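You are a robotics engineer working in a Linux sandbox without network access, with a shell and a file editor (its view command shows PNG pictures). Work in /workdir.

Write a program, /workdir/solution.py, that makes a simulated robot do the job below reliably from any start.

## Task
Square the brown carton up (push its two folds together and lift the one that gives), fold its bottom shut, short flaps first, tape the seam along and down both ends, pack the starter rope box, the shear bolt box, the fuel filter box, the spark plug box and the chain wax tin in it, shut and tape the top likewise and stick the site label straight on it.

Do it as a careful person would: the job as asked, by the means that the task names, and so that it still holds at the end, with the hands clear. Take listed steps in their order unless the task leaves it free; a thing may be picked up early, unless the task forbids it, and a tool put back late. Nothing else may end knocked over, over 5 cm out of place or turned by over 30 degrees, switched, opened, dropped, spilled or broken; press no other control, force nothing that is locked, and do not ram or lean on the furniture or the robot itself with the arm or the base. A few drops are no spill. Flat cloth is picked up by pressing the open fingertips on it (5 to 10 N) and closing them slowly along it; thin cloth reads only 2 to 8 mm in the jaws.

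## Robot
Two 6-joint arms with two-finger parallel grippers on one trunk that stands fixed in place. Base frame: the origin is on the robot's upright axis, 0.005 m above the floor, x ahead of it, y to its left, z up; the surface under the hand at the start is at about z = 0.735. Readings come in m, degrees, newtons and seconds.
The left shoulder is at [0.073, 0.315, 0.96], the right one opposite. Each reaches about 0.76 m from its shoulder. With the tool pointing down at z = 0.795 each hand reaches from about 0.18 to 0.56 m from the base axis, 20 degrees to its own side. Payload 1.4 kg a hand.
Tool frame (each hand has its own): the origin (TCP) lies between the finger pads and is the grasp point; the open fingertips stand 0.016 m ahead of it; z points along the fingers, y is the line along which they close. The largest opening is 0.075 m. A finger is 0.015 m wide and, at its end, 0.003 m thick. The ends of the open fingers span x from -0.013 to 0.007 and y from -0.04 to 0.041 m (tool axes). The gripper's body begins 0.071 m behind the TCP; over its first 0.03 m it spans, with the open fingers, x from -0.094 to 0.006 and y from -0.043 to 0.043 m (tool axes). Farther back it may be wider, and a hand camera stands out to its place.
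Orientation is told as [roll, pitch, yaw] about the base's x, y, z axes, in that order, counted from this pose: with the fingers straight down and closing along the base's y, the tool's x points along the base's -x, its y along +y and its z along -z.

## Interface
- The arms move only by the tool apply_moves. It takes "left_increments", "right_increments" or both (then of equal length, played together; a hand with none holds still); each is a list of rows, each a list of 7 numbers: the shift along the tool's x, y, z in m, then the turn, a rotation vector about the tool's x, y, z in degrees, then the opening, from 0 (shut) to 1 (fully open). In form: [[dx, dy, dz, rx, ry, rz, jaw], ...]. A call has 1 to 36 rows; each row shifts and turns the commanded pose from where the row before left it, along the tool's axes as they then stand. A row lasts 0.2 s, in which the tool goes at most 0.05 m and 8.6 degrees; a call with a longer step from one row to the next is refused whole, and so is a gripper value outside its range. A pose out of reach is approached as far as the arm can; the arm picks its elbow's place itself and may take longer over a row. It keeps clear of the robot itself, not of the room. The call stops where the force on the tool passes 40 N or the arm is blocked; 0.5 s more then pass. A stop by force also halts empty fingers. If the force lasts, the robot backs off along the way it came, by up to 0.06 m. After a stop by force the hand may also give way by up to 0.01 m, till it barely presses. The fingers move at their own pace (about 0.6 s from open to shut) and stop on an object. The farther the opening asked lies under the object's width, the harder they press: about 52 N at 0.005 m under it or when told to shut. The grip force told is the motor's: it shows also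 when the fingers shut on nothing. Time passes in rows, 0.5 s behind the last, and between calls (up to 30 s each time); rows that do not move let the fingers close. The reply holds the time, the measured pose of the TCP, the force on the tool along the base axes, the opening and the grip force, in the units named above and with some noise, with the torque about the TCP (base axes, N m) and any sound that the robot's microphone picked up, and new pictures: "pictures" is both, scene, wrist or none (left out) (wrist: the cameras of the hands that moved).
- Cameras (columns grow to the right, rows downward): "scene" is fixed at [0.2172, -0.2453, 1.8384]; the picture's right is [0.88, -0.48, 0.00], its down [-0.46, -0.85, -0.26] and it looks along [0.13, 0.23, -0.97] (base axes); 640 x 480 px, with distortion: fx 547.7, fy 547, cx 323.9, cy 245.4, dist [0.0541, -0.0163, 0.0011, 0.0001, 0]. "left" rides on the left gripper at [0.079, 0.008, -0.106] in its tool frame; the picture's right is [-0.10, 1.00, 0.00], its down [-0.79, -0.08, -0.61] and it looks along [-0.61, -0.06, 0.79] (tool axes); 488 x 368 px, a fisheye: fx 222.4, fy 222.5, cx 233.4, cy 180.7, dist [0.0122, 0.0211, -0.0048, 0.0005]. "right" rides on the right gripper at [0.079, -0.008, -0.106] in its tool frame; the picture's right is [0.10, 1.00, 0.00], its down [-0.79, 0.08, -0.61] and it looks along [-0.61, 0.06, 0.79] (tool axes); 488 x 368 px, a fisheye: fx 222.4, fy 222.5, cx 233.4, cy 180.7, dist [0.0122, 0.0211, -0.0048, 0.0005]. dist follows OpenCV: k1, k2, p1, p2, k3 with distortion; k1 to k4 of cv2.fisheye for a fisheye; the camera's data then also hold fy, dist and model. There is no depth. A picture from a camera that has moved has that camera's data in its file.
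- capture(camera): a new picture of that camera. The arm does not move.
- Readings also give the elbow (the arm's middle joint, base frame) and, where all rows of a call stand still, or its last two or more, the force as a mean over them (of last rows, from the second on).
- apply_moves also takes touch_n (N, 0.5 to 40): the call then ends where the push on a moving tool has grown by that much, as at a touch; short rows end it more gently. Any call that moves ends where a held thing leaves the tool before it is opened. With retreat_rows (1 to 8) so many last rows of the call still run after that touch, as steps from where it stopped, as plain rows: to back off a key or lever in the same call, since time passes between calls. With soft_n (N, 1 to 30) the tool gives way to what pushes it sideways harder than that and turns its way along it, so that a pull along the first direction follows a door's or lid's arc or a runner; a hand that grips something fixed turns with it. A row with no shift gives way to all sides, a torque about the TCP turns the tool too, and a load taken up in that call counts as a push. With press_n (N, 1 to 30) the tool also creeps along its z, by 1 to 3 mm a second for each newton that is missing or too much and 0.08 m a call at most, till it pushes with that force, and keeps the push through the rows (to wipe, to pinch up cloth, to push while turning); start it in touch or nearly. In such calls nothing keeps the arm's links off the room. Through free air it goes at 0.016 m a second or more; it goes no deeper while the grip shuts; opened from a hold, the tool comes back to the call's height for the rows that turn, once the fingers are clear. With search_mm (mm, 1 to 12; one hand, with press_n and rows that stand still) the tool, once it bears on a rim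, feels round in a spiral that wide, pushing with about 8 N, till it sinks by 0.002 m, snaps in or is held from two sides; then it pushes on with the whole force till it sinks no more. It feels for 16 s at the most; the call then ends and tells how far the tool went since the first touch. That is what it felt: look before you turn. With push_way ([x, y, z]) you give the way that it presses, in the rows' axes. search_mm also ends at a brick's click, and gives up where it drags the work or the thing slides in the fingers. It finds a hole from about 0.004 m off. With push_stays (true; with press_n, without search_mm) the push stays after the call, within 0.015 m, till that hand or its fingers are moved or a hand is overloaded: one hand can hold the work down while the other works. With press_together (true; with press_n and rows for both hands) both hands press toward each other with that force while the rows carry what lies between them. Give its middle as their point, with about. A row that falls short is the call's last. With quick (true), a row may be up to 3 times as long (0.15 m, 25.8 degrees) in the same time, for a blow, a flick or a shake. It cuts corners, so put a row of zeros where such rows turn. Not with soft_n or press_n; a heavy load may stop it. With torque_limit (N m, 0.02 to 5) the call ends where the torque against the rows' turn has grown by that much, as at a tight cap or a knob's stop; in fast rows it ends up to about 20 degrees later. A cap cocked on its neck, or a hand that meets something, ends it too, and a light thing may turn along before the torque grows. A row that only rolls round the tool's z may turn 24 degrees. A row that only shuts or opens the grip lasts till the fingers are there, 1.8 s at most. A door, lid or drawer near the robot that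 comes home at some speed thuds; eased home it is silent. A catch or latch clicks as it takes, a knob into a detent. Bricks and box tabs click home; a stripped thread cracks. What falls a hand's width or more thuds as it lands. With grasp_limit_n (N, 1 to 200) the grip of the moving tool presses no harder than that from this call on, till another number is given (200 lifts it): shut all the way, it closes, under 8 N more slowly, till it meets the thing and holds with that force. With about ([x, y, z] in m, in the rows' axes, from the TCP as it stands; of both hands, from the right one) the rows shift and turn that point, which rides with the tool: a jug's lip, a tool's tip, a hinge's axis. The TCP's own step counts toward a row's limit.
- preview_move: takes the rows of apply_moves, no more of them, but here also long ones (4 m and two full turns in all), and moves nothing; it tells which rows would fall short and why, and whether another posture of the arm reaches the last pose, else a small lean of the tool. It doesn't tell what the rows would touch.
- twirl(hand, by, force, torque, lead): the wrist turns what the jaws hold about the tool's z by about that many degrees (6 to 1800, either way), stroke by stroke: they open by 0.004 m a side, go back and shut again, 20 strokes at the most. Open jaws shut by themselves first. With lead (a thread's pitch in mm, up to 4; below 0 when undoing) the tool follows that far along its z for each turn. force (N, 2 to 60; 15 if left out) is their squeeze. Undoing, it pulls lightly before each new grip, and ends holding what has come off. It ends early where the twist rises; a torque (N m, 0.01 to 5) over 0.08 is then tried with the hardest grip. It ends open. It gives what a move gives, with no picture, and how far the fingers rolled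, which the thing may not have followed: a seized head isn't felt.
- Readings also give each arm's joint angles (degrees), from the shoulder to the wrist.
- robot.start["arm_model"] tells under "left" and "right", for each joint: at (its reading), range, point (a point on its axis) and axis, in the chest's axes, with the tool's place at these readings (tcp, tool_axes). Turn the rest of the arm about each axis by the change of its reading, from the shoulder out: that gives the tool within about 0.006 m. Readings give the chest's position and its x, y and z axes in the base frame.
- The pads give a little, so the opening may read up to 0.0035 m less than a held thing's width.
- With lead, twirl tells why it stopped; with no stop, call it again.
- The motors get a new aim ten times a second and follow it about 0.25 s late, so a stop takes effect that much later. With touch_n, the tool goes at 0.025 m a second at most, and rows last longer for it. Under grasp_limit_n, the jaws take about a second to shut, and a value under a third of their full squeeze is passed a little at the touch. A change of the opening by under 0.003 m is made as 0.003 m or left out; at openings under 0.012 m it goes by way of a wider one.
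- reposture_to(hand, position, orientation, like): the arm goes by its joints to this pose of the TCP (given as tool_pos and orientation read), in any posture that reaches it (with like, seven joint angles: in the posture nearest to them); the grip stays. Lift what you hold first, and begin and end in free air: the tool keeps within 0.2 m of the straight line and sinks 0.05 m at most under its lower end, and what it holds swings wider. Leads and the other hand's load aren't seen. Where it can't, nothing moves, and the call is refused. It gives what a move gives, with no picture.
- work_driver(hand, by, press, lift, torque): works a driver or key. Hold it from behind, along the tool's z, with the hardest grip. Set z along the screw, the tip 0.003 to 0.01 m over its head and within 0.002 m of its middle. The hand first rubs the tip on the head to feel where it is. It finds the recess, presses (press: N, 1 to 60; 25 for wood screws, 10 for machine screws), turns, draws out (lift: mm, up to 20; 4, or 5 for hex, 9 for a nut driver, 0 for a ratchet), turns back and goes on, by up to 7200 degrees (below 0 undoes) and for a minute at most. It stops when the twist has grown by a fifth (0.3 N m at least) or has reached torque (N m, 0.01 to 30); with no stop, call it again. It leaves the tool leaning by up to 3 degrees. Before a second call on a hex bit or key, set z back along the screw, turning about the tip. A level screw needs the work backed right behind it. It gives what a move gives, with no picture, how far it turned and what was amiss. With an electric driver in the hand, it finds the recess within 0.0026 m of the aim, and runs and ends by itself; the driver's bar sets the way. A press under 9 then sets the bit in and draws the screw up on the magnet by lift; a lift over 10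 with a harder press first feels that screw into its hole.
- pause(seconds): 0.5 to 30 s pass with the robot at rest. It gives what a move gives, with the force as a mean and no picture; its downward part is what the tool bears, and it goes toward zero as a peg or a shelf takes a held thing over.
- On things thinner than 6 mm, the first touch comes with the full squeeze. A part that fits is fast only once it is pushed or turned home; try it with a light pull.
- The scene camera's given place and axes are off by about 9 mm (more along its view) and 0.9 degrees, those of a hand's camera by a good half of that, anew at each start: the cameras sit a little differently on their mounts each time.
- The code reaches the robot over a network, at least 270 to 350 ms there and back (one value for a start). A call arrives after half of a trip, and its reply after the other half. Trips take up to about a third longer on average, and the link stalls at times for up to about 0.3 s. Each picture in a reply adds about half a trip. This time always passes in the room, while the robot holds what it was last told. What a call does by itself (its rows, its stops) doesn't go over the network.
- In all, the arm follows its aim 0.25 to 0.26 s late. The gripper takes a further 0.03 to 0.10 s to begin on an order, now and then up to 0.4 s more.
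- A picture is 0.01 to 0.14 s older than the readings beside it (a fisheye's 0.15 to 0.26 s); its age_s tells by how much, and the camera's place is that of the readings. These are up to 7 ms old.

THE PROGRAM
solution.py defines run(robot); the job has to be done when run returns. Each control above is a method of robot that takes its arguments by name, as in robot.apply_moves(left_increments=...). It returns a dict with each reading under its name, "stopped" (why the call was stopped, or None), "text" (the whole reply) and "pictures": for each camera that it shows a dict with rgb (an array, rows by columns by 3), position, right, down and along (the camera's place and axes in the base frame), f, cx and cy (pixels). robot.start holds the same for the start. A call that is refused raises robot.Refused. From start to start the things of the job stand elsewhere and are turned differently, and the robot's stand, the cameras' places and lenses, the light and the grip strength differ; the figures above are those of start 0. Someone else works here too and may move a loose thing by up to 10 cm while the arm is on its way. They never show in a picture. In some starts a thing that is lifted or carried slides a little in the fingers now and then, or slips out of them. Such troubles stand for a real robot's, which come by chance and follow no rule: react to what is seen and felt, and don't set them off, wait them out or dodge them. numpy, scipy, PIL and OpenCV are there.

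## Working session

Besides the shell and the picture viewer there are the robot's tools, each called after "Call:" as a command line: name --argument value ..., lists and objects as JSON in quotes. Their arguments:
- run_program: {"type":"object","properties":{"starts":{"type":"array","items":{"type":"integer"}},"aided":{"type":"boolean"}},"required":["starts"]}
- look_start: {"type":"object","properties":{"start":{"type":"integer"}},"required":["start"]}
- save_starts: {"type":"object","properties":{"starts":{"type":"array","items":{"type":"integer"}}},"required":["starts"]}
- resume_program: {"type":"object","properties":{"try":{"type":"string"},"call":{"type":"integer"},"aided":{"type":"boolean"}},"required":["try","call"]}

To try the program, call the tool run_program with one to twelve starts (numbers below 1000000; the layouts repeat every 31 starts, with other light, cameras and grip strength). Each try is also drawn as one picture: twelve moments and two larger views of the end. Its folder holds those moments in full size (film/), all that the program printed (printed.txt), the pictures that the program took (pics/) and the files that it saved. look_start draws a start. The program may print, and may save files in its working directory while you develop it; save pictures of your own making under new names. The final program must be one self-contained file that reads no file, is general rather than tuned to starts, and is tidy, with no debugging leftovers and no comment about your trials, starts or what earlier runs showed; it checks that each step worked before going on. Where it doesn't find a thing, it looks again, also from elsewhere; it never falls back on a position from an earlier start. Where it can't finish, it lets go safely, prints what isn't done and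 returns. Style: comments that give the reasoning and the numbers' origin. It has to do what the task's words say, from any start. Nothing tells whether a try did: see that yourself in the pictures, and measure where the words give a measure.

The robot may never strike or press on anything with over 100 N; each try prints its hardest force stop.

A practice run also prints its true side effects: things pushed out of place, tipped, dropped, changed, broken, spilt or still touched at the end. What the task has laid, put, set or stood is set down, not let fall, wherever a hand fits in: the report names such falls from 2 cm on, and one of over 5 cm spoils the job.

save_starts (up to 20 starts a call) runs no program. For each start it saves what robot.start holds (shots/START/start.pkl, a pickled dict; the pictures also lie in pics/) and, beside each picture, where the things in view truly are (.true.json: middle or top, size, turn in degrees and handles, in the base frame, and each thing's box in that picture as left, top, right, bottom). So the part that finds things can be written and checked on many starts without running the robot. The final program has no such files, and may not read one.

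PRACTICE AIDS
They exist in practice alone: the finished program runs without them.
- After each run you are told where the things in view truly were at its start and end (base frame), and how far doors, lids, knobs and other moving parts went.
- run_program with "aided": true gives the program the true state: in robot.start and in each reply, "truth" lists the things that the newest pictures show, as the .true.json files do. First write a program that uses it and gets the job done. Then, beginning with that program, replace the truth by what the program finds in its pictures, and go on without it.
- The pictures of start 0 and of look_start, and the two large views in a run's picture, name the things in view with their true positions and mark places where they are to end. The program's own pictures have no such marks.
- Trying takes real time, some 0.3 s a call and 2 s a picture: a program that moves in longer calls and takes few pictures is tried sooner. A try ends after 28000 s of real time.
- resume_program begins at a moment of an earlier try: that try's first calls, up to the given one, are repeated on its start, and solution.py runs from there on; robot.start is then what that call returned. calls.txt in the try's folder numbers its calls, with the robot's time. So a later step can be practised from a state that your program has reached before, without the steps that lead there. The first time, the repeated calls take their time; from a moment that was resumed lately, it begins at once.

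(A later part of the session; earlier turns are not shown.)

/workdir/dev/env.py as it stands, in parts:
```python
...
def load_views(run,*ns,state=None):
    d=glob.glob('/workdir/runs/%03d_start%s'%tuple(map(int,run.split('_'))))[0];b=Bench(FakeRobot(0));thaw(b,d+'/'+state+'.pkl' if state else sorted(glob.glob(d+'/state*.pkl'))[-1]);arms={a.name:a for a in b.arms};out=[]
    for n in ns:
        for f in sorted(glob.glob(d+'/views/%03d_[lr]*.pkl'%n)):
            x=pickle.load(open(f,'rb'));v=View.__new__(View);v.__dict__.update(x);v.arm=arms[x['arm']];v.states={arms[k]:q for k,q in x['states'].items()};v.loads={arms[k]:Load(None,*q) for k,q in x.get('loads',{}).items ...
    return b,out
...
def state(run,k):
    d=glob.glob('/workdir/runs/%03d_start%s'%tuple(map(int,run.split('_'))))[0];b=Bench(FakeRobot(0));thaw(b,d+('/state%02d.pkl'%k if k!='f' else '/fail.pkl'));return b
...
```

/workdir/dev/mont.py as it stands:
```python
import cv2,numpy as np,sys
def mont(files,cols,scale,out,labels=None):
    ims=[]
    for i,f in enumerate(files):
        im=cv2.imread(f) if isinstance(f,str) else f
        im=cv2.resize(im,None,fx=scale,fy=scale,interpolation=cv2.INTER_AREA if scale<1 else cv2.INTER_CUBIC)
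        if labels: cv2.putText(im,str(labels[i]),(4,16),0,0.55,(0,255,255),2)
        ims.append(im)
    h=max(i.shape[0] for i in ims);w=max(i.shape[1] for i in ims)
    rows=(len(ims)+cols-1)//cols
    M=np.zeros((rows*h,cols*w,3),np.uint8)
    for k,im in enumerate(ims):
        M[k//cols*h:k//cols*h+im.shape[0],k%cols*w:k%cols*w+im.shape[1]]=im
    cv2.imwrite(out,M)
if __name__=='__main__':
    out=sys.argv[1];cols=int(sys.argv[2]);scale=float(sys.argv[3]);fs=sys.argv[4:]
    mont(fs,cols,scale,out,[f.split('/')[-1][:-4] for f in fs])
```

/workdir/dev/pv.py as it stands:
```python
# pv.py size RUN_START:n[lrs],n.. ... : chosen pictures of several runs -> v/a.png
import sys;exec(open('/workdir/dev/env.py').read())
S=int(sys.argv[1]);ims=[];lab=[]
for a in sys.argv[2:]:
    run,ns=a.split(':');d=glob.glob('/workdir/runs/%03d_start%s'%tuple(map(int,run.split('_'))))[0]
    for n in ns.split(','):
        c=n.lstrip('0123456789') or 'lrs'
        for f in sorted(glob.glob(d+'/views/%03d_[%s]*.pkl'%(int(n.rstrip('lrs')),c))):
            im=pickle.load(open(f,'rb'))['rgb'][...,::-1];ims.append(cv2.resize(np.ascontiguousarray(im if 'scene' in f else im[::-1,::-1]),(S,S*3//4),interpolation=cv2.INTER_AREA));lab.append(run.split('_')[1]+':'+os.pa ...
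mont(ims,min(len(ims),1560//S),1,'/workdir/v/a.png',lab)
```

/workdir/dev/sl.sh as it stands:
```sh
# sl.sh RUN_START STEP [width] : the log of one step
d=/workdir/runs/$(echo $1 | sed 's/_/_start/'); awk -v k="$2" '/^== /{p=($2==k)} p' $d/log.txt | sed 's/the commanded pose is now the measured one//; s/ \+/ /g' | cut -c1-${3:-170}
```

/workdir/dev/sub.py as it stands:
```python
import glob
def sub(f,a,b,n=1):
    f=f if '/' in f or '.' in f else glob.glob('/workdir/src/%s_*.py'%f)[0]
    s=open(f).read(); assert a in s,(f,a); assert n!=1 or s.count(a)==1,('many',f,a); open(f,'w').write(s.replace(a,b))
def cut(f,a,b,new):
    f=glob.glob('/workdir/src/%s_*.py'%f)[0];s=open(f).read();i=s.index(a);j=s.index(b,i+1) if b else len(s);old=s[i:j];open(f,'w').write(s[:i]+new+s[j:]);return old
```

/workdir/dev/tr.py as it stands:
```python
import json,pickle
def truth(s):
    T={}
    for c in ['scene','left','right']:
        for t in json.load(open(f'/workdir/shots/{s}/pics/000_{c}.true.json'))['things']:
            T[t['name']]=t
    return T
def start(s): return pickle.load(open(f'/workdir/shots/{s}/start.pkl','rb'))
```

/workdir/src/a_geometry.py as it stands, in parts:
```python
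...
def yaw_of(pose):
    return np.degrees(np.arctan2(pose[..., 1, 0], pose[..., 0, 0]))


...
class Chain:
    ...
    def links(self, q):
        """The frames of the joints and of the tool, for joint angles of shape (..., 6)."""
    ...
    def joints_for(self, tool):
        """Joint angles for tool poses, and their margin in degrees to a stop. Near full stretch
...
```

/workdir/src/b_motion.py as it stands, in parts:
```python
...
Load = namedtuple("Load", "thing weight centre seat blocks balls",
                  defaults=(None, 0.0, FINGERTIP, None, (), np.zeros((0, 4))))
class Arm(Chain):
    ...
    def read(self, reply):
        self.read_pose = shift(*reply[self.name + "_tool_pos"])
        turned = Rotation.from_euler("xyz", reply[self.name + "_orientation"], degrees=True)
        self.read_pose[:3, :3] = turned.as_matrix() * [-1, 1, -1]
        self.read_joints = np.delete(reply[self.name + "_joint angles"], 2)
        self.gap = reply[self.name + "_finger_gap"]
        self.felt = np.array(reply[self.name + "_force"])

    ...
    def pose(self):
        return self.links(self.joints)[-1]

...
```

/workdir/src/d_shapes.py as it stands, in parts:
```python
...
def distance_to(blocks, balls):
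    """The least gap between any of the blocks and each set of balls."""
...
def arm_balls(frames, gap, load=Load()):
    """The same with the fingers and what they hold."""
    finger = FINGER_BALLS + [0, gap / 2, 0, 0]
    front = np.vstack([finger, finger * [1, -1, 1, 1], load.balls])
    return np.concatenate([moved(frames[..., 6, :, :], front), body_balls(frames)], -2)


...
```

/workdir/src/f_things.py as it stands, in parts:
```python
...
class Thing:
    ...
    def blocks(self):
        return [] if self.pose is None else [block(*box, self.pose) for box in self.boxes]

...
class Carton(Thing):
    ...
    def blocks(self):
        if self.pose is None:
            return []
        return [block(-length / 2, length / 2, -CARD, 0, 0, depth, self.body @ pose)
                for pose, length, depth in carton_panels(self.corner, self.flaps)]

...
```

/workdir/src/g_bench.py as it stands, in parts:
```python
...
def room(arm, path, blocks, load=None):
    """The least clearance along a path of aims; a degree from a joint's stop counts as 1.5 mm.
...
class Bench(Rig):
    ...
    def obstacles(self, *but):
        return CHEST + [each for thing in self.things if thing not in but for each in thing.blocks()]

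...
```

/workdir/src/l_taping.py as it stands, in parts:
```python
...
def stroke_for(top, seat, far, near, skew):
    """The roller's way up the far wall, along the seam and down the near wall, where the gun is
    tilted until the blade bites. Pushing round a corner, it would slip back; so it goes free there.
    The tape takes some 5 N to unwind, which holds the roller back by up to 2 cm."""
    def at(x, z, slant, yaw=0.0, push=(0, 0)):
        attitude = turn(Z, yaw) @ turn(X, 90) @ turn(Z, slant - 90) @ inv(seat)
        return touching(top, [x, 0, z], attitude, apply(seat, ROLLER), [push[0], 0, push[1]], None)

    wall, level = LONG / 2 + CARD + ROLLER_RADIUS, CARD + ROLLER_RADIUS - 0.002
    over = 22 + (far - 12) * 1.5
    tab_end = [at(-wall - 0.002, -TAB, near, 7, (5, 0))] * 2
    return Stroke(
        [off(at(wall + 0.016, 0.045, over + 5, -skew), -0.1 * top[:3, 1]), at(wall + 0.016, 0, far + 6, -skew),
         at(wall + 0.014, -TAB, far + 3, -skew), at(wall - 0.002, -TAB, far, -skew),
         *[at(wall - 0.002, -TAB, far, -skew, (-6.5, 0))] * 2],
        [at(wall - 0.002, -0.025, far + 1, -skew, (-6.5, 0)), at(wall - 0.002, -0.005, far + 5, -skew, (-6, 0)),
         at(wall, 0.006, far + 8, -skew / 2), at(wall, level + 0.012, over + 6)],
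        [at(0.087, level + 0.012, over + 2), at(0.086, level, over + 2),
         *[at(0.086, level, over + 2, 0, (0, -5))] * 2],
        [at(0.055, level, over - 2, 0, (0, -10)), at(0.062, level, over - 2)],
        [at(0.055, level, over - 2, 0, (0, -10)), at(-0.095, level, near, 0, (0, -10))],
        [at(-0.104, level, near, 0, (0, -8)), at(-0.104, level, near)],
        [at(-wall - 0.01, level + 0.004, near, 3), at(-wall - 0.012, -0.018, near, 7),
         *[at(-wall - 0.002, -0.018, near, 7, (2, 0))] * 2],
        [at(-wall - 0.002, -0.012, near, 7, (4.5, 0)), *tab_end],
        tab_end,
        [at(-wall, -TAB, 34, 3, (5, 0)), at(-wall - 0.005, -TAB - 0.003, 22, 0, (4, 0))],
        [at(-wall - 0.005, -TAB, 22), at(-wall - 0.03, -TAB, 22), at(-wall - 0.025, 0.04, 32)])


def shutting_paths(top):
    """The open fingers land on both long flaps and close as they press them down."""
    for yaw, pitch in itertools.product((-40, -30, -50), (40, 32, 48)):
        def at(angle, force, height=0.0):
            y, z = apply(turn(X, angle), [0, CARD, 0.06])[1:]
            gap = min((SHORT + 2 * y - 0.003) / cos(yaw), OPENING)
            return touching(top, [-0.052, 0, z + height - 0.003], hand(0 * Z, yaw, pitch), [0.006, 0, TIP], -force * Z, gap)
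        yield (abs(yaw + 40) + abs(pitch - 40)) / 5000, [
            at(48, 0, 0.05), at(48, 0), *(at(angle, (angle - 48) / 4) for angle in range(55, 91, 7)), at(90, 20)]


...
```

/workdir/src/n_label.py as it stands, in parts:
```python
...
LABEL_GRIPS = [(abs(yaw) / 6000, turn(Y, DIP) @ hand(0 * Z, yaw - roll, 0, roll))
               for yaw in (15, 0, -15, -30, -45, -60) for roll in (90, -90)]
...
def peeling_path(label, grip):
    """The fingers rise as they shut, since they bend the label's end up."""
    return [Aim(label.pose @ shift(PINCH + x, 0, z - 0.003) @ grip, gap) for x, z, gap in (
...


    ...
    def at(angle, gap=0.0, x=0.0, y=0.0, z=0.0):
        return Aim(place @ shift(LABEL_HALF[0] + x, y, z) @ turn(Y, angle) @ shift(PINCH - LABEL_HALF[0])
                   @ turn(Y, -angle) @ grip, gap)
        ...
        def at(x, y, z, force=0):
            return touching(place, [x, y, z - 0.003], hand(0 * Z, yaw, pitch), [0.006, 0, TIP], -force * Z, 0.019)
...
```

```bash
cd /workdir && python3 - <<'E'
exec(open('/workdir/dev/sub.py').read())
sub('l','''    over = 22 + (far - 12) * 1.5
''','''    over = 22 + (far - 12) * 1.5
    steep = min(over - 2, 24)  # keeps the handle 2 cm from the left hand
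''')
sub('l','''        [at(0.055, level, over - 2, 0, (0, -10)), at(0.062, level, over - 2)],
        [at(0.055, level, over - 2, 0, (0, -10)),''','''        [at(0.055, level, steep, 0, (0, -10)), at(0.068, level, steep)],
        [at(0.055, level, steep, 0, (0, -10)),''')
sub('l','''    for yaw, pitch in itertools.product((-40, -30, -50), (40, 32, 48)):''','''    for yaw, pitch in [*itertools.product((-40, -30, -50), (40, 48)), (-30, 32)]:''')
sub('l','[-0.052, 0, z + height','[-0.062, 0, z + height')
E
sh dev/sl.sh 126_28 17 200 | head -20; cat src/n_label.py
```

```text
== 17 lay the label on #314 t=1074 cpu=94
 spot [0.409 0.015] 28 0.01108 here
 fit #316 label [0.488 0.386] [14] m0.90 206 d[1 1 0] 
 fit #318 label [0.485 0.386] [14] m1.00 166 d[-3 1 0] 
 fit #319 label [0.487 0.386] [14] m0.94 373 d[2 0 0] 
 peel |l e[-15 8 -2] 5d F[ 0 -1 -1] g12
 peel |l e[-15 9 -2] 5d F[ 0 0 -2] g0
 peel |l e[-18 10 -1] 5d F[ 2 1 -4] g0
 peel |l e[-17 10 1] 5d F[ 1 0 -2] g0
 peel |l e[-7 4 0] 5d F[-1 2 -4] g0
 FAILED #326 the label is still on the feeder
 spot [0.409 0.015] 28 0.01108 here
 fit #330 label [0.488 0.386] [14] m0.90 207 d[1 0 0] 
 fit #332 label [0.486 0.385] [14] m0.96 166 d[-2 -1 0] 
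 fit #333 label [0.488 0.386] [14] m0.92 373 d[1 0 0] 
 peel |l e[-13 9 -1] 5d F[-1 -2 -1] g18
 peel |l e[-14 9 -1] 5d F[ 0 0 -2] g0
 peel |l e[-17 10 -2] 5d F[ 1 2 -2] g0
 peel |l e[-14 9 0] 5d F[ 1 0 -2] g0
 peel |l e[-7 4 -1] 5d F[-1 0 -3] g0


# ---------------------------------------------------------------- the label

# The label is pinched by its faces, at the end that stands out of the feeder. The fingers dip by a
# little more than their wedge, so that they can bring that end down on the carton; the rest of the
# label then hangs at HANG degrees. The hand may be turned in the label's plane and lie on either side.
PINCH, DIP, HANG = -0.043, 30, 43
LABEL_GRIPS = [(abs(yaw) / 6000, turn(Y, DIP) @ hand(0 * Z, yaw - roll, 0, roll))
               for yaw in (15, 0, -15, -30, -45, -60) for roll in (90, -90)]
# The leaflet shows it in the middle of a long flap; out of reach, another place on the top will do.
LABEL_PLACES = [(np.hypot(x, y) / 8, shift(x, 0.03 - y, CARD)) for x in (0, 0.04, -0.04, 0.02, -0.02) for y in (0, 0.03)]


def peeling_path(label, grip):
    """The fingers rise as they shut, since they bend the label's end up."""
    return [Aim(label.pose @ shift(PINCH + x, 0, z - 0.003) @ grip, gap) for x, z, gap in (
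        (-0.04, 0.03, 0.03), (-0.03, 0, 0.03), (0, 0, 0.03), *[(0.003, 0.007, 0)] * 2,
        (-0.03, 0.005, 0), (-0.04, 0.03, 0), (-0.04, 0.11, 0))]


def laying_path(place, grip):
    """The label's far end lands first and the rest is swung down about it; the fingers draw out."""
    def at(angle, gap=0.0, x=0.0, y=0.0, z=0.0):
        return Aim(place @ shift(LABEL_HALF[0] + x, y, z) @ turn(Y, angle) @ shift(PINCH - LABEL_HALF[0])
                   @ turn(Y, -angle) @ grip, gap)
    return [at(HANG, z=0.05), *(at(angle) for angle in (HANG, 30, 17, 5)),
            *[at(5, 0.012, z=0.004)] * 3, at(5, 0.012, -0.032, 0, 0.006), at(5, 0.012, -0.032, 0.1, 0.03)]


def dabbing_paths(place, spots):
    """Two fingertips press on each of some spots."""
    for yaw, pitch in itertools.product((80, 65, 95, 50), (30, 40, 50)):
        def at(x, y, z, force=0):
            return touching(place, [x, y, z - 0.003], hand(0 * Z, yaw, pitch), [0.006, 0, TIP], -force * Z, 0.019)
        yield abs(yaw - 80) / 5000 + (pitch - 30) / 5000, [
            at(*spots[0], 0.05),
            *(at(*spot, *how) for spot in spots for how in ((0.012, 0), (0, 0), (0, 6), (0, 6), (0, 0), (0.012, 0))),
            at(*spots[-1], 0.05)]


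def label_grips(bench, blocks):
    return [(cost + AMPLE - min(spare, AMPLE), grip) for cost, grip in LABEL_GRIPS
            for spare in [room(bench.left, peeling_path(bench.label, grip), blocks, Load())] if spare > 0]


def label_needs(bench, height, places=LABEL_PLACES[:1]):
    grips = label_grips(bench, bench.obstacles(bench.label, bench.carton, *bench.loose))
    return [Need(bench.left, [(cost + extra, laying_path(shift(z=height) @ place, grip))
                              for cost, grip in grips for extra, place in places]),
            Need(bench.right, list(dabbing_paths(shift(z=height), [(0.08, 0.05)])))]


def lay_label(bench):
    """The right hand holds the label's middle down while the left one comes off its glue."""
    left, right = bench.arms
    carton, label = bench.carton, bench.label

    def best_hold(place, grip):
        blocks, lay = bench.obstacles(carton), laying_path(ahead(carton.top) @ place, grip)
        spare, beside = room(left, lay, blocks, Load()), swept_by(left, lay[4:5], Load())
        return rate(dabbing_paths(ahead(carton.top) @ place, [(0.038, 0), (0.002, 0)]), lambda path: min(
            spare, room(right, path, blocks), 3 * room(right, path[:9], beside)) if spare > 0 else spare)

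    def best_place(grip):
        return rate(LABEL_PLACES, lambda place: best_hold(place, grip).room)

    if bench.label_place is not None:
        return
    if not left.load.blocks:
        bench.loose = []  # the gun is back in its place
        bring(bench, LENGTHWISE, label_needs(bench, carton.top[2, 3], LABEL_PLACES[:6:2]))
        grip = choose(label_grips(bench, bench.obstacles(label)), lambda grip: best_place(grip).room, "take the label")
        from_afar = bench.views_of(label.pose[:3, 3], [left], 0.28)
        bench.find(label, from_afar)
        bench.reach_for(label, lambda: {left: peeling_path(label, grip)})
        label.refit(from_afar + bench.look([left]))  # from here alone it is seen almost edge on
        path = peeling_path(label, grip)
        bench.move({left: path[:3]}, speed=0.05)
        for aim in path[3:]:
            with contextlib.suppress(Failed):  # once a finger is on its glue, there is no way back
                bench.move({left: [aim]}, speed=0.04, grasp_limit_n=20)
            LOG('  peel', STATE(bench, [left]))
        if coloured(bench.look([left]), "white", apply(label.pose, sheet(0, 0.05, -0.03, 0.03))) > 0.5:
            raise Failed("the label is still on the feeder")
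        hanging = [block(0, 0.1, -0.04, 0.04, -0.01, 0.01, inv(grip) @ turn(Y, HANG))]
        left.load = Load(seat=inv(grip), blocks=hanging, balls=balls_on(hanging))
        LOG('  label grip', [k for k, (_, each) in enumerate(LABEL_GRIPS) if each is grip], best_place(grip)[1])
    grip = inv(left.load.seat)
    place = needed(best_place(grip).option, "lay the label")
    hold = carried(inv(ahead(carton.top)), best_hold(place, grip).option)
    bench.find(carton, bench.views_of(carton.top[:3, 3], [right], 0.33, 15))
    lay = bench.reach_for(carton, lambda: {left: laying_path(ahead(carton.top) @ place, grip)})[left]
    hold = carried(ahead(carton.top), hold)
    bench.move({left: lay[:5]}, speed=0.05)
    left.load, bench.label_place = Load(), place
    try:
        bench.travel({right: hold[0]})
        bench.move({right: hold[:11]}, speed=0.05)
    finally:
        bench.move({left: lay[5:]}, speed=0.04)
    bench.move({right: hold[11:]}, speed=0.05)


def see_label(bench):
    """Find the label on the carton's top; returns how far it is askew."""
    carton = bench.carton
    views = bench.views_of(carton.top[:3, 3], bench.arms, 0.33)
    bench.find(carton, views)
    found = fit(views, lambda v: {"white": apply(ahead(carton.top) @ bench.label_place @ placed(*v), LABEL_SHEET)},
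                [0, 0, 0, 0], [0.02, 0.02, 0.005, 10], FROM_AFAR)
    LOG('  label', found[:3], G.truth.get('site label', {}).get('yaw'), TRUE()[-28:])
    if found.match < 0.4:
        raise Failed("the label is not to be seen on the carton")
    bench.label_place = bench.label_place @ placed(*found.values * [1, 1, 0, 1])
    return abs(yaw_of(bench.label_place))


def press_label(bench):
    see_label(bench)
    spots = list(itertools.product((-0.038, 0, 0.038), (0, -0.024, 0.024)))
    bench.move(bench.reach_for_carton(lambda arm: dabbing_paths(ahead(bench.carton.top) @ bench.label_place, spots),
                                      "press the label on", [bench.right]), speed=0.05)
    if (askew := see_label(bench)) > 5:
        print(f"The label is {askew:.0f} degrees askew.")
```

```bash
cd /workdir && sh dev/sl.sh 126_26 5 150 | cut -c1-150 | sed 's/g2[12] .*//' | grep -v 'fit #'; sh dev/sl.sh 126_26 15 150 | sed 's/g2[12] .*//' | grep -v 'fit #' | head -48; sh dev/sl.sh 126_30 5 150 | sed 's/g2[12] .*//' | grep -v 'fit #' | head -18
```

```text
== 5 tape the bottom #109 t=397 cpu=61
 take tape gun |r e[ 0 -1 1] 0d F[ 1 -1 3] g21
 gauge #118 tape gun [ 4.027 -2.645 1.597] 0.7111 228.6 [1.444 1.811 0.828]
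 shut (15, 48, 11) |l e[-2 -4 2] 1d F[ 1 -1 23] g35 bbf=90 fbf=90 lbf=97 rbf=95 brown=[0.429, -0.001] -172
 start 0 False |r e[ 2 2 -1] 0d F[ 6 2 -4] 
 far_wall 1 False |r e[ 0 -1 -4] 1d F[ 8 0 -1] 
 onto_top 1 False |r e[5 5 2] 1d F[4 0 4] 
 first_part 1 False |r e[ 4 -1 11] 2d F[-5 1 -7] 
 along 4 False |r e[ 3 -1 1] 1d F[2 1 6] 
 to_edge 0 False |r e[ 6 -1 10] 1d F[ 0 0 -6] 
 round_edge 0 False |r e[-10 -1 -9] 3d F[-4 -1 -5] 
 near_wall 1 False |r e[-1 5 5] 1d F[-5 0 -2] 
 tab_end 0 False |r e[-1 6 4] 2d F[-6 0 -2] 
 cut 0 True |r e[-1 14 17] 4d F[-9 1 -3] 
 away 0 False |r e[-3 2 3] 0d F[ 1 -1 -4] 
 FAILED #135 the tape has not run from end to end in one piece
 gauge #141 tape gun [-2.302 1.749 0.312] 0.7716 268.5 [1.276 1.728 0.755]
 shut (15, 48, 11) |l e[-11 5 -3] 3d F[-2 2 24] g35 bbf=90 fbf=90 lbf=97 rbf=96 brown=[0.43, -0.005] -172
 start 1 False |r e[3 2 2] 0d F[ 7 1 -3] 
 far_wall 1 False |r e[ 1 -3 -2] 1d F[ 7 0 -1] 
 onto_top 1 False |r e[2 2 0] 1d F[ 3 -1 5] 
 first_part 1 False |r e[ 2 -1 9] 1d F[-3 1 -6] 
 along 4 False |r e[ 0 -1 0] 1d F[2 0 5] 
 to_edge 1 False |r e[3 1 8] 1d F[ 0 -1 -3] 
 round_edge 1 False |r e[-5 -1 -7] 2d F[-4 -1 -6] 
 near_wall 1 False |r e[0 0 4] 0d F[-6 -2 -2] 
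 cut 0 True |r e[-2 6 5] 1d F[-8 -2 -4] 
 away 0 False |r e[-2 0 3] 1d F[-1 0 -6] 
 seam [39 63 74 82 80 83 84 84 88 86 86]
== 15 tape the top #304 t=1046 cpu=103
 take tape gun |r e[-1 -1 0] 0d F[-1 -1 0] g21
 gauge #313 tape gun [ 0.861 -2.001 4.055] 0.8415 282.1 [0.896 1.995 0.731]
 shut (12, 43, 8) |l e[-1 -2 -1] 1d F[ 1 -1 21] g37 btf=90 ftf=90 lbf=89 ltf=94 lw=91 rtf=96 brown=[0.463, -0.049] 4
 start 1 False |r e[ 5 -1 2] 0d F[ 6 2 -3] 
 far_wall 1 False |r e[ 2 -2 -5] 1d F[ 6 0 -1] 
 onto_top 1 False |r e[-1 -1 -2] 1d F[3 0 2] 
 first_part 1 False |r e[ 5 -3 9] 1d F[-1 1 -5] 
 along 4 False |r e[ 6 -4 3] 1d F[3 1 5] 
 to_edge 1 False |r e[ 5 -1 6] 1d F[ 2 1 -4] 
 round_edge 0 True |r e[-10 1 -5] 4d F[-6 2 -6] 
 near_wall 1 False |r e[-1 4 6] 2d F[-5 0 -1] 
 tab_end 1 True |r e[0 5 7] 2d F[-6 0 -1] 
 cut 0 True |r e[ 0 16 17] 4d F[-12 -1 1] 
 away 0 False |r e[ 1 -1 2] 1d F[ 1 0 -5] 
 FAILED #330 the tape has not run from end to end in one piece
 gauge #336 tape gun [-0.316 -0.165 0.403] 0.8711 285.2 [0.879 1.798 0.655]
 shut (12, 43, 8) |l e[-14 11 -6] 5d F[-1 1 26] g35 btf=90 fbf=90 ftf=90 lbf=89 ltf=94 lw=91 brown=[0.463, -0.049] 4
 start 1 False |r e[ 4 -1 0] 0d F[ 4 1 -4] 
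 far_wall 1 False |r e[ 1 -2 -4] 1d F[ 7 -1 -3] 
 onto_top 1 False |r e[-1 0 -3] 1d F[ 2 -1 3] 
 first_part 1 False |r e[ 7 -1 12] 1d F[-4 1 -6] 
 along 4 False |r e[ 4 -2 3] 1d F[1 0 7] 
 to_edge 1 False |r e[ 3 -1 4] 1d F[ 0 0 -5] 
 round_edge 0 True |r e[-10 0 -7] 4d F[-6 1 -4] 
 near_wall 1 False |r e[-1 5 6] 2d F[-6 0 -2] 
 tab_end 1 True |r e[0 5 5] 2d F[-4 -1 -2] 
 cut 0 True |r e[-2 17 17] 4d F[-12 -1 2] 
 away 0 False |r e[-1 2 3] 1d F[ 1 1 -6] 
 FAILED #353 the tape has not run from end to end in one piece
 gauge #359 tape gun [-2.691 1.856 0.268] 0.7765 297.2 [0.945 2.055 0.711]
 shut (12, 43, 8) |l e[-11 10 -5] 4d F[-2 3 26] g34 btf=90 fbf=90 ftf=90 lbf=89 ltf=94 lw=91 brown=[0.463, -0.049] 4
 start 1 False |r e[3 0 1] 0d F[ 6 0 -3] 
 far_wall 1 False |r e[ 0 -3 -4] 1d F[ 6 0 -3] 
 onto_top 1 False |r e[ 0 0 -2] 1d F[ 2 -1 3] 
 first_part 1 False |r e[ 4 -3 9] 1d F[-4 1 -6] 
 along 4 False |r e[ 2 -3 2] 1d F[1 0 6] 
 to_edge 1 False |r e[3 0 5] 0d F[ 1 0 -5] 
 round_edge 1 True |r e[-10 1 -6] 4d F[-6 1 -6] 
 near_wall 1 False |r e[0 5 6] 2d F[-5 1 -2] 
 cut 0 True |r e[0 8 8] 2d F[-8 0 -6] 
 away 0 False |r e[0 2 3] 1d F[-1 2 -8] 
 FAILED #375 the tape has not run from end to end in one piece
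 gauge #381 tape gun [-0.667 0.939 -0.067] 0.7971 298.7 [0.912 1.922 0.652]
 shut (12, 43, 8) |l e[-11 12 -4] 4d F[-1 2 25] g35 btf=90 fbf=90 ftf=90 lbf=89 ltf=94 lw=91 brown=[0.463, -0.049] 4
 start 1 False |r e[ 2 1 -1] 0d F[ 9 0 -3] 
 far_wall 1 False |r e[ 0 -1 -3] 2d F[ 3 0 -3] 
 onto_top 1 False |r e[-1 0 -2] 1d F[1 0 3] 
== 5 tape the bottom #104 t=367 cpu=39
 take tape gun |r e[-1 1 0] 0d F[0 1 2] g21
 gauge #114 tape gun [ 5.776 -0.486 -1.008] 0.5816 228.7 [2.797 4.043 2.124]
 shut (18, 48, 14) |l e[-2 -1 2] 0d F[ 2 -1 24] g35 bbf=90 fbf=90 lbf=96 rbf=96 brown=[0.396, 0.03] -163
 start 0 False |r e[0 1 0] 0d F[ 2 2 -5] 
 far_wall 0 False |r e[ 0 -2 -5] 1d F[ 6 1 -2] 
 onto_top 0 False |r e[-1 1 -2] 0d F[2 0 4] 
 first_part 0 False |r e[ 4 -1 11] 2d F[-4 0 -8] 
 along 0 False |r e[ 8 -3 3] 2d F[3 0 6] 
 to_edge 0 False |r e[ 4 -2 3] 1d F[ 2 -1 -4] 
 round_edge 1 False |r e[ 0 -2 -2] 1d F[-4 -1 -6] 
 near_wall 0 False |r e[1 1 4] 1d F[-4 -2 -2] 
 tab_end 0 False |r e[0 1 2] 1d F[-7 1 -4] 
 cut 0 True |r e[-7 18 20] 5d F[-11 -2 -1] 
 away 0 False |r e[-2 0 -2] 0d F[ 0 1 -5] 
 FAILED #131 the tape has not run from end to end in one piece
 gauge #137 tape gun [-4.025 1.177 6.359] 0.6312 274.2 [1.245 1.417 0.719]
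 shut (18, 48, 14) |l e[0 0 0] 0d F[-1 -1 25] g34 bbf=90 fbf=90 lbf=97 rbf=97 brown=[0.399, 0.017] -162
```

```bash
cd /workdir && python3 - <<'E'
exec(open('/workdir/dev/sub.py').read())
sub('l','''         *[at(-wall - 0.002, -0.018, near, 7, (2, 0))] * 2],''','''         *[at(-wall - 0.002, -0.014, near + 4, 7, (2, 0))] * 2],  # a wall met early stands the gun up''')
E
grep -h -A5 "fit.*label" runs/12[456]*/log.txt | grep peel | awk 'NR%5==1' | head -12; cat > /tmp/t.py <<'E'
exec(open('/workdir/dev/env.py').read())
for r in ('126_28','126_24','126_25','126_26','124_15','124_18','124_21'):
    b=state(r,17);l=b.left
    out=[]
    for k,(c,g) in enumerate(LABEL_GRIPS):
        p=peeling_path(b.label,g);s=room(l,p,b.obstacles(b.label),Load())
        if s>0: out.append((k,int(s*1e3),l.joints_for(p[2].pose)[0].round().astype(int).tolist()))
    print(r,b.label.pose[:2,3],int(yaw_of(b.label.pose)),out, os.popen('grep -h "label grip" /workdir/runs/%s_start%s/log.txt'%tuple(r.split('_'))).read().strip())
T=truth(28);print({k:(T[k]['centre'],T[k]['yaw']) for k in T if 'label' in k})
E
python3 /tmp/t.py; python3 dev/pv.py 520 126_28:316,319,326
```

```text
  > peel #305 t=1052 |l e[ 9  3 12] 3d F[-1  1  3] g0 |r e[-2 -2 -1] 1d F[ 0  0 -2] g41 bbf=90 btf=90 fbf=90 ftf=90 lbf=89 ltf=98 lw=91 brown=[0.435, -0.018] 8
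  peel |l e[ 0 -1 -2] 0d F[ 0  0 -3] g7
  peel |l e[ 0  1 -3] 0d F[ 1  0 -3] g15
  peel |l e[4 3 6] 0d F[1 2 0] g0
  peel |l e[-15   8  -2] 5d F[ 0 -1 -1] g12
  peel |l e[-13   9  -1] 5d F[-1 -2 -1] g18
  peel |l e[-13   8  -4] 5d F[ 0 -1 -2] g15
  peel |l e[-13   9  -3] 5d F[-2  0 -2] g19
  peel |l e[-13   8  -3] 5d F[1 0 0] g18
  peel |l e[-12   8  -1] 5d F[ 1  1 -1] g18
126_28 [0.487 0.384] 14 [(0, 29, [8, 35, 146, -55, 124, -77]), (1, 12, [-8, 31, 157, -66, 110, 93]), (2, 17, [0, 32, 154, -64, 103, -83]), (3, 9, [-20, 32, 156, -67, 85, 87]), (4, 10, [-11, 31, 157, -67, 78, -89]), (5, 23, [-29, 35, 150, -60, 63, 81]), (6, 10, [-22, 31, 155, -62, 54, -95]), (7, 39, [-35, 39, 139, -48, 43, 74]), (8, 12, [-30, 33, 146, -46, 32, -106]), (9, 35, [-38, 46, 125, -27, 27, 62]), (11, 19, [-38, 56, 103, 13, 15, 36])] 
126_24 [0.591 0.311] 10 [(0, 59, [17, 40, 122, -33, 128, -73]), (1, 27, [5, 33, 136, -44, 118, 99]), (2, 51, [11, 35, 132, -44, 109, -79]), (3, 36, [-3, 33, 137, -50, 96, 93]), (4, 43, [3, 33, 137, -50, 87, -83]), (5, 43, [-11, 36, 134, -49, 74, 89]), (6, 41, [-5, 34, 137, -52, 65, -87]), (7, 49, [-18, 42, 126, -45, 54, 85]), (8, 38, [-13, 37, 133, -47, 43, -92]), (9, 37, [-21, 49, 115, -35, 36, 80]), (10, 23, [-19, 42, 123, -35, 24, -101]), (11, 24, [-23, 58, 99, -18, 21, 71])] label grip [2] 0.01499
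126_25 [0.593 0.277] -4 [(0, 52, [17, 40, 129, -46, 115, -83]), (1, 42, [3, 35, 137, -51, 103, 89]), (2, 44, [9, 36, 135, -50, 94, -87]), (3, 46, [-6, 37, 134, -49, 81, 85]), (4, 38, [1, 35, 137, -50, 72, -92]), (5, 56, [-12, 41, 127, -43, 61, 80]), (6, 28, [-7, 37, 133, -44, 50, -98]), (7, 50, [-17, 47, 115, -31, 43, 74]), (8, 10, [-13, 41, 123, -28, 31, -108]), (9, 35, [-19, 55, 99, -11, 27, 63]), (11, 19, [-19, 69, 70, 31, 15, 37])] label grip [6] 0.01106
126_26 [0.462 0.258] -15 [(3, 4, [-14, 22, 164, -61, 66, 74]), (5, 23, [-21, 25, 154, -44, 46, 65]), (7, 39, [-25, 31, 139, -20, 31, 50]), (9, 29, [-25, 43, 118, 19, 21, 24]), (11, 0, [-24, 62, 88, 69, 19, -13])] label grip [9] 0.006966
124_15 [0.539 0.222] 0 [(0, 52, [29, 38, 132, -40, 129, -71]), (1, 25, [17, 31, 146, -52, 119, 99]), (2, 37, [23, 34, 141, -52, 110, -78]), (3, 27, [7, 33, 147, -59, 96, 93]), (4, 28, [15, 32, 147, -59, 88, -83]), (5, 31, [-2, 36, 144, -59, 73, 89]), (6, 27, [5, 33, 147, -61, 64, -87]), (7, 43, [-9, 41, 136, -53, 53, 84]), (8, 33, [-4, 36, 142, -56, 42, -93]), (9, 37, [-13, 48, 124, -42, 35, 78]), (10, 17, [-10, 41, 133, -40, 22, -104]), (11, 24, [-14, 55, 109, -21, 19, 66])] label grip [8] 0.01467
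124_18 [0.679 0.194] -13 [(0, 48, [21, 49, 109, -36, 111, -86]), (1, 44, [9, 44, 116, -40, 101, 88]), (2, 43, [15, 45, 115, -39, 91, -89]), (3, 49, [2, 46, 112, -37, 80, 85]), (4, 37, [8, 44, 115, -38, 70, -93]), (5, 55, [-3, 51, 104, -31, 61, 81]), (6, 28, [1, 46, 110, -32, 50, -98]), (7, 50, [-7, 58, 90, -19, 43, 76]), (8, 13, [-4, 52, 99, -17, 31, -106]), (9, 33, [-9, 69, 69, 2, 28, 66])] label grip [2] 0.015
124_21 [0.501 0.318] 2 [(0, 18, [18, 31, 154, -59, 122, -78]), (1, 4, [-2, 27, 163, -69, 106, 90]), (2, 7, [8, 28, 161, -68, 99, -84]), (3, 7, [-14, 28, 161, -68, 80, 84]), (4, 4, [-4, 27, 163, -69, 74, -91]), (5, 19, [-24, 31, 154, -59, 57, 78]), (6, 10, [-16, 27, 159, -60, 49, -99]), (7, 36, [-29, 36, 143, -43, 39, 69]), (9, 31, [-31, 43, 127, -18, 24, 53]), (11, 19, [-31, 55, 101, 31, 15, 19])] label grip [2] 0.015
{'site label': ([0.499, 0.384, 0.809], -76.0)}
```

View /workdir/v/a.png

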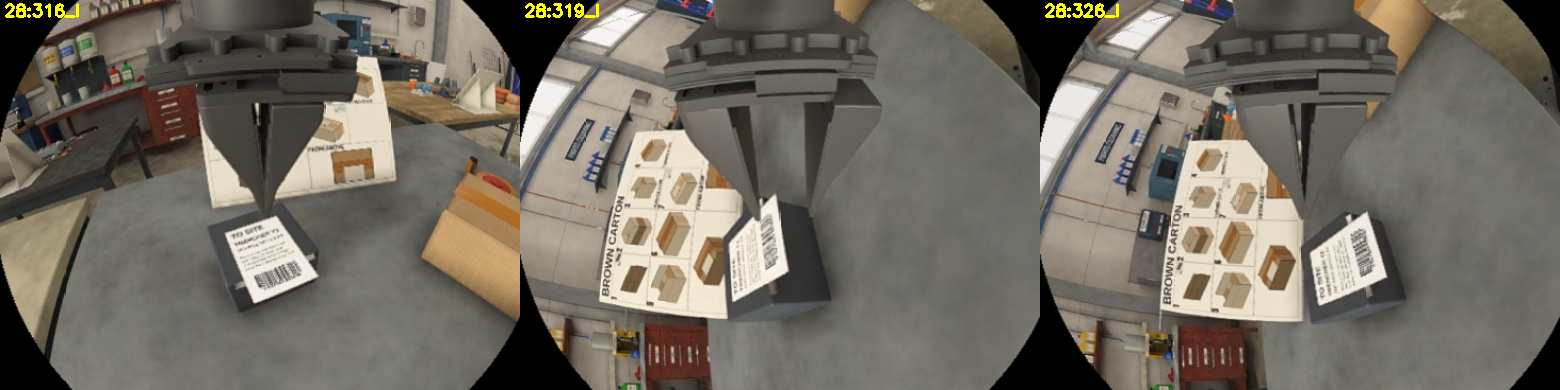

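```bash
cd /workdir && cat > /tmp/t.py <<'E'
exec(open('/workdir/dev/env.py').read())
b,V=load_views('126_28',318,319,326,state='state17');l=b.left
for v in V: print(v.n,[np.round(q,1) for a,q in v.states.items() if a is l])
for k in (5,7,9,11):
    p=peeling_path(b.label,LABEL_GRIPS[k][1]);print(k,[l.joints_for(p[i].pose)[0].round(1) for i in (0,2,-1)],[int(1e3*distance_to(b.label.blocks()[:1],arm_balls(l.links(l.joints_for(p[i].pose)[0]),p[i].gap))) for i in (2,3)])
for k in range(12):
    p=peeling_path(b.label,LABEL_GRIPS[k][1]);print(k,[int(1e3*distance_to(b.label.blocks()[:1],arm_balls(l.links(l.joints_for(p[i].pose)[0]),p[i].gap))) for i in (2,3)],end=' ')
E
python3 /tmp/t.py; cat src/c_cameras.py | sed -n 1,75p
```

```text
# ---------------------------------------------------------------- the cameras and their calibration

def camera_pose(picture):
    pose = shift(*picture["position"])
    axes = np.column_stack([picture["right"], picture["down"], picture["along"]])
    pose[:3, :3] = Rotation.from_matrix(axes).as_matrix()
    return pose


class View:
    """A picture from a hand's fisheye camera, with the state of both arms when it was taken."""

    def __init__(self, picture, arm, arms):
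        self.rgb = np.ascontiguousarray(picture["rgb"], np.uint8)
        self.focal = np.array([picture["f"], picture["fy"]])
        self.centre = np.array([picture["cx"], picture["cy"]])
        self.lens = np.r_[picture["dist"][::-1], 1]
        self.arm = arm
        self.states = {each: (each.joints - each.zero_error, each.gap) for each in arms}
        self.loads = {each: each.load for each in arms}
        self.maps = {}
        self.place()

    def joints(self, arm):
        return self.states[arm][0] + arm.zero_error

    def place(self):
        self.pose = self.arm.links(self.joints(self.arm))[-1] @ self.arm.mount
        self.inverse = inv(self.pose)

    def project(self, points):
        return self.pixels(apply(self.inverse, points))

    def pixels(self, points):
        """Where points of the camera's frame show."""
        angle = np.minimum(np.arctan2(norm(points[..., :2]), points[..., 2]), 1.6)
        radius = angle * np.polyval(self.lens, angle ** 2)
        return unit(points[..., :2]) * radius[..., None] * self.focal + self.centre

    def rays(self, pixels):
        flat = (pixels - self.centre) / self.focal
        angles = np.linspace(0, 1.6, 400)
        angle = np.interp(norm(flat), angles * np.polyval(self.lens, angles ** 2), angles)[..., None]
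        return np.concatenate([unit(flat) * np.sin(angle), np.cos(angle)], -1)


def features(view, sisters):
    """SIFT features as rays and descriptors. What stays dark in all pictures of one camera is its
    own gripper or the lens's rim, and is left out."""
    usual = np.percentile([other.rgb[..., 1] for other in sisters], 85, axis=0)
    free = cv2.erode(np.uint8(usual > 0.6 * np.median(usual)), np.ones((9, 9)))
    sift = cv2.SIFT_create(1500, contrastThreshold=0.015)
    points, marks = sift.detectAndCompute(cv2.cvtColor(view.rgb, cv2.COLOR_RGB2GRAY), free)
    # OpenCV's doubling of the picture moves its key points by a quarter of a pixel.
    return (view.rays(np.array([point.pt for point in points]) - 0.25),
            np.sqrt(marks / marks.sum(1, keepdims=True)))


def matches(one, two, pose_one, pose_two):
    """Index pairs of features that look alike and agree with one motion of the camera."""
    alike = one[1] @ two[1].T
    i, j = np.arange(len(alike)), alike.argmax(1)
    best, mutual = alike[i, j], alike.argmax(0)[j] == i
    alike[i, j] = 0
    a, b = one[0] @ pose_one[:3, :3].T, two[0][j] @ pose_two[:3, :3].T
    roughly = np.abs(np.cross(a, b) @ unit(pose_two[:3, 3] - pose_one[:3, 3])) < 0.25
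    keep = mutual & (1 - best < 0.7 * (1 - alike.max(1))) & roughly & ((a * b).sum(1) > 0.5)
    if keep.sum() < 15:
        return np.zeros((0, 2), int)
    a, b = one[0][keep], two[0][j[keep]]
    _, agree = cv2.findEssentialMat(a[:, :2] / a[:, 2:], b[:, :2] / b[:, 2:], np.eye(3),
                                    cv2.RANSAC, 0.99, 0.008)
    return np.c_[i, j][keep][(agree[:, 0] > 0) & (agree.sum() >= 12)]Traceback (most recent call last):
  File "/tmp/t.py", line 3, in <module>
    for v in V: print(v.n,[np.round(q,1) for a,q in v.states.items() if a is l])
                           ~~~~~~~~^^^^^
    return _wrapfunc(a, 'round', decimals=decimals, out=out)
    return _wrapit(obj, method, *args, **kwds)
    conv = _array_converter(obj)
ValueError: setting an array element with a sequence. The requested array has an inhomogeneous shape after 1 dimensions. The detected shape was (2,) + inhomogeneous part.
```

```bash
cd /workdir && sed -i 's/\[np.round(q,1) for a,q in v.states.items() if a is l\]/v.joints(l).round(1)/' /tmp/t.py && python3 /tmp/t.py | sed 's/array//g'
```

```text
318 [  1.4  13.5 164.3 -51.4 105.3 -85. ]
319 [  1.4  13.5 164.3 -51.4 105.3 -85. ]
326 [  2.5 -11.3 155.8 -18.9 105.7 -83.9]
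5 [([-31.4,  21.7, 159. , -56. ,  60.6,  79.5]), ([-29. ,  34.7, 149.6, -60.2,  62.6,  81. ]), ([-31.2,  -3.8, 154.3, -25.9,  60.8,  79.6])] [7, 4]
7 [([-37.8,  27.6, 148.6, -43.3,  41.1,  71.1]), ([-34.9,  39.3, 139.3, -47.8,  43.2,  74. ]), ([-37.6,   6.9, 145.4, -19.4,  41.2,  71.3])] [6, 2]
9 [([-40.6,  35.1, 134.3, -21.2,  25.7,  57.1]), ([-37.7,  45.6, 125.2, -27.4,  27.3,  62.4]), ([-40.4,  18.5, 132.1,  -2.8,  25.8,  57.5])] [5, 0]
11 [([-40.7,  47. , 111.3,  22.6,  15.3,  26.3]), ([-38.2,  55.6, 102.9,  13.1,  15.4,  35.9]), ([-40.5,  34. , 110.3,  35.8,  15.3,  26.9])] [0, -4]
0 [7, 4] 1 [8, 5] 2 [9, 7] 3 [9, 7] 4 [8, 5] 5 [7, 4] 6 [7, 4] 7 [6, 2] 8 [6, 2] 9 [5, 0] 10 [6, 1] 11 [0, -4] 
```

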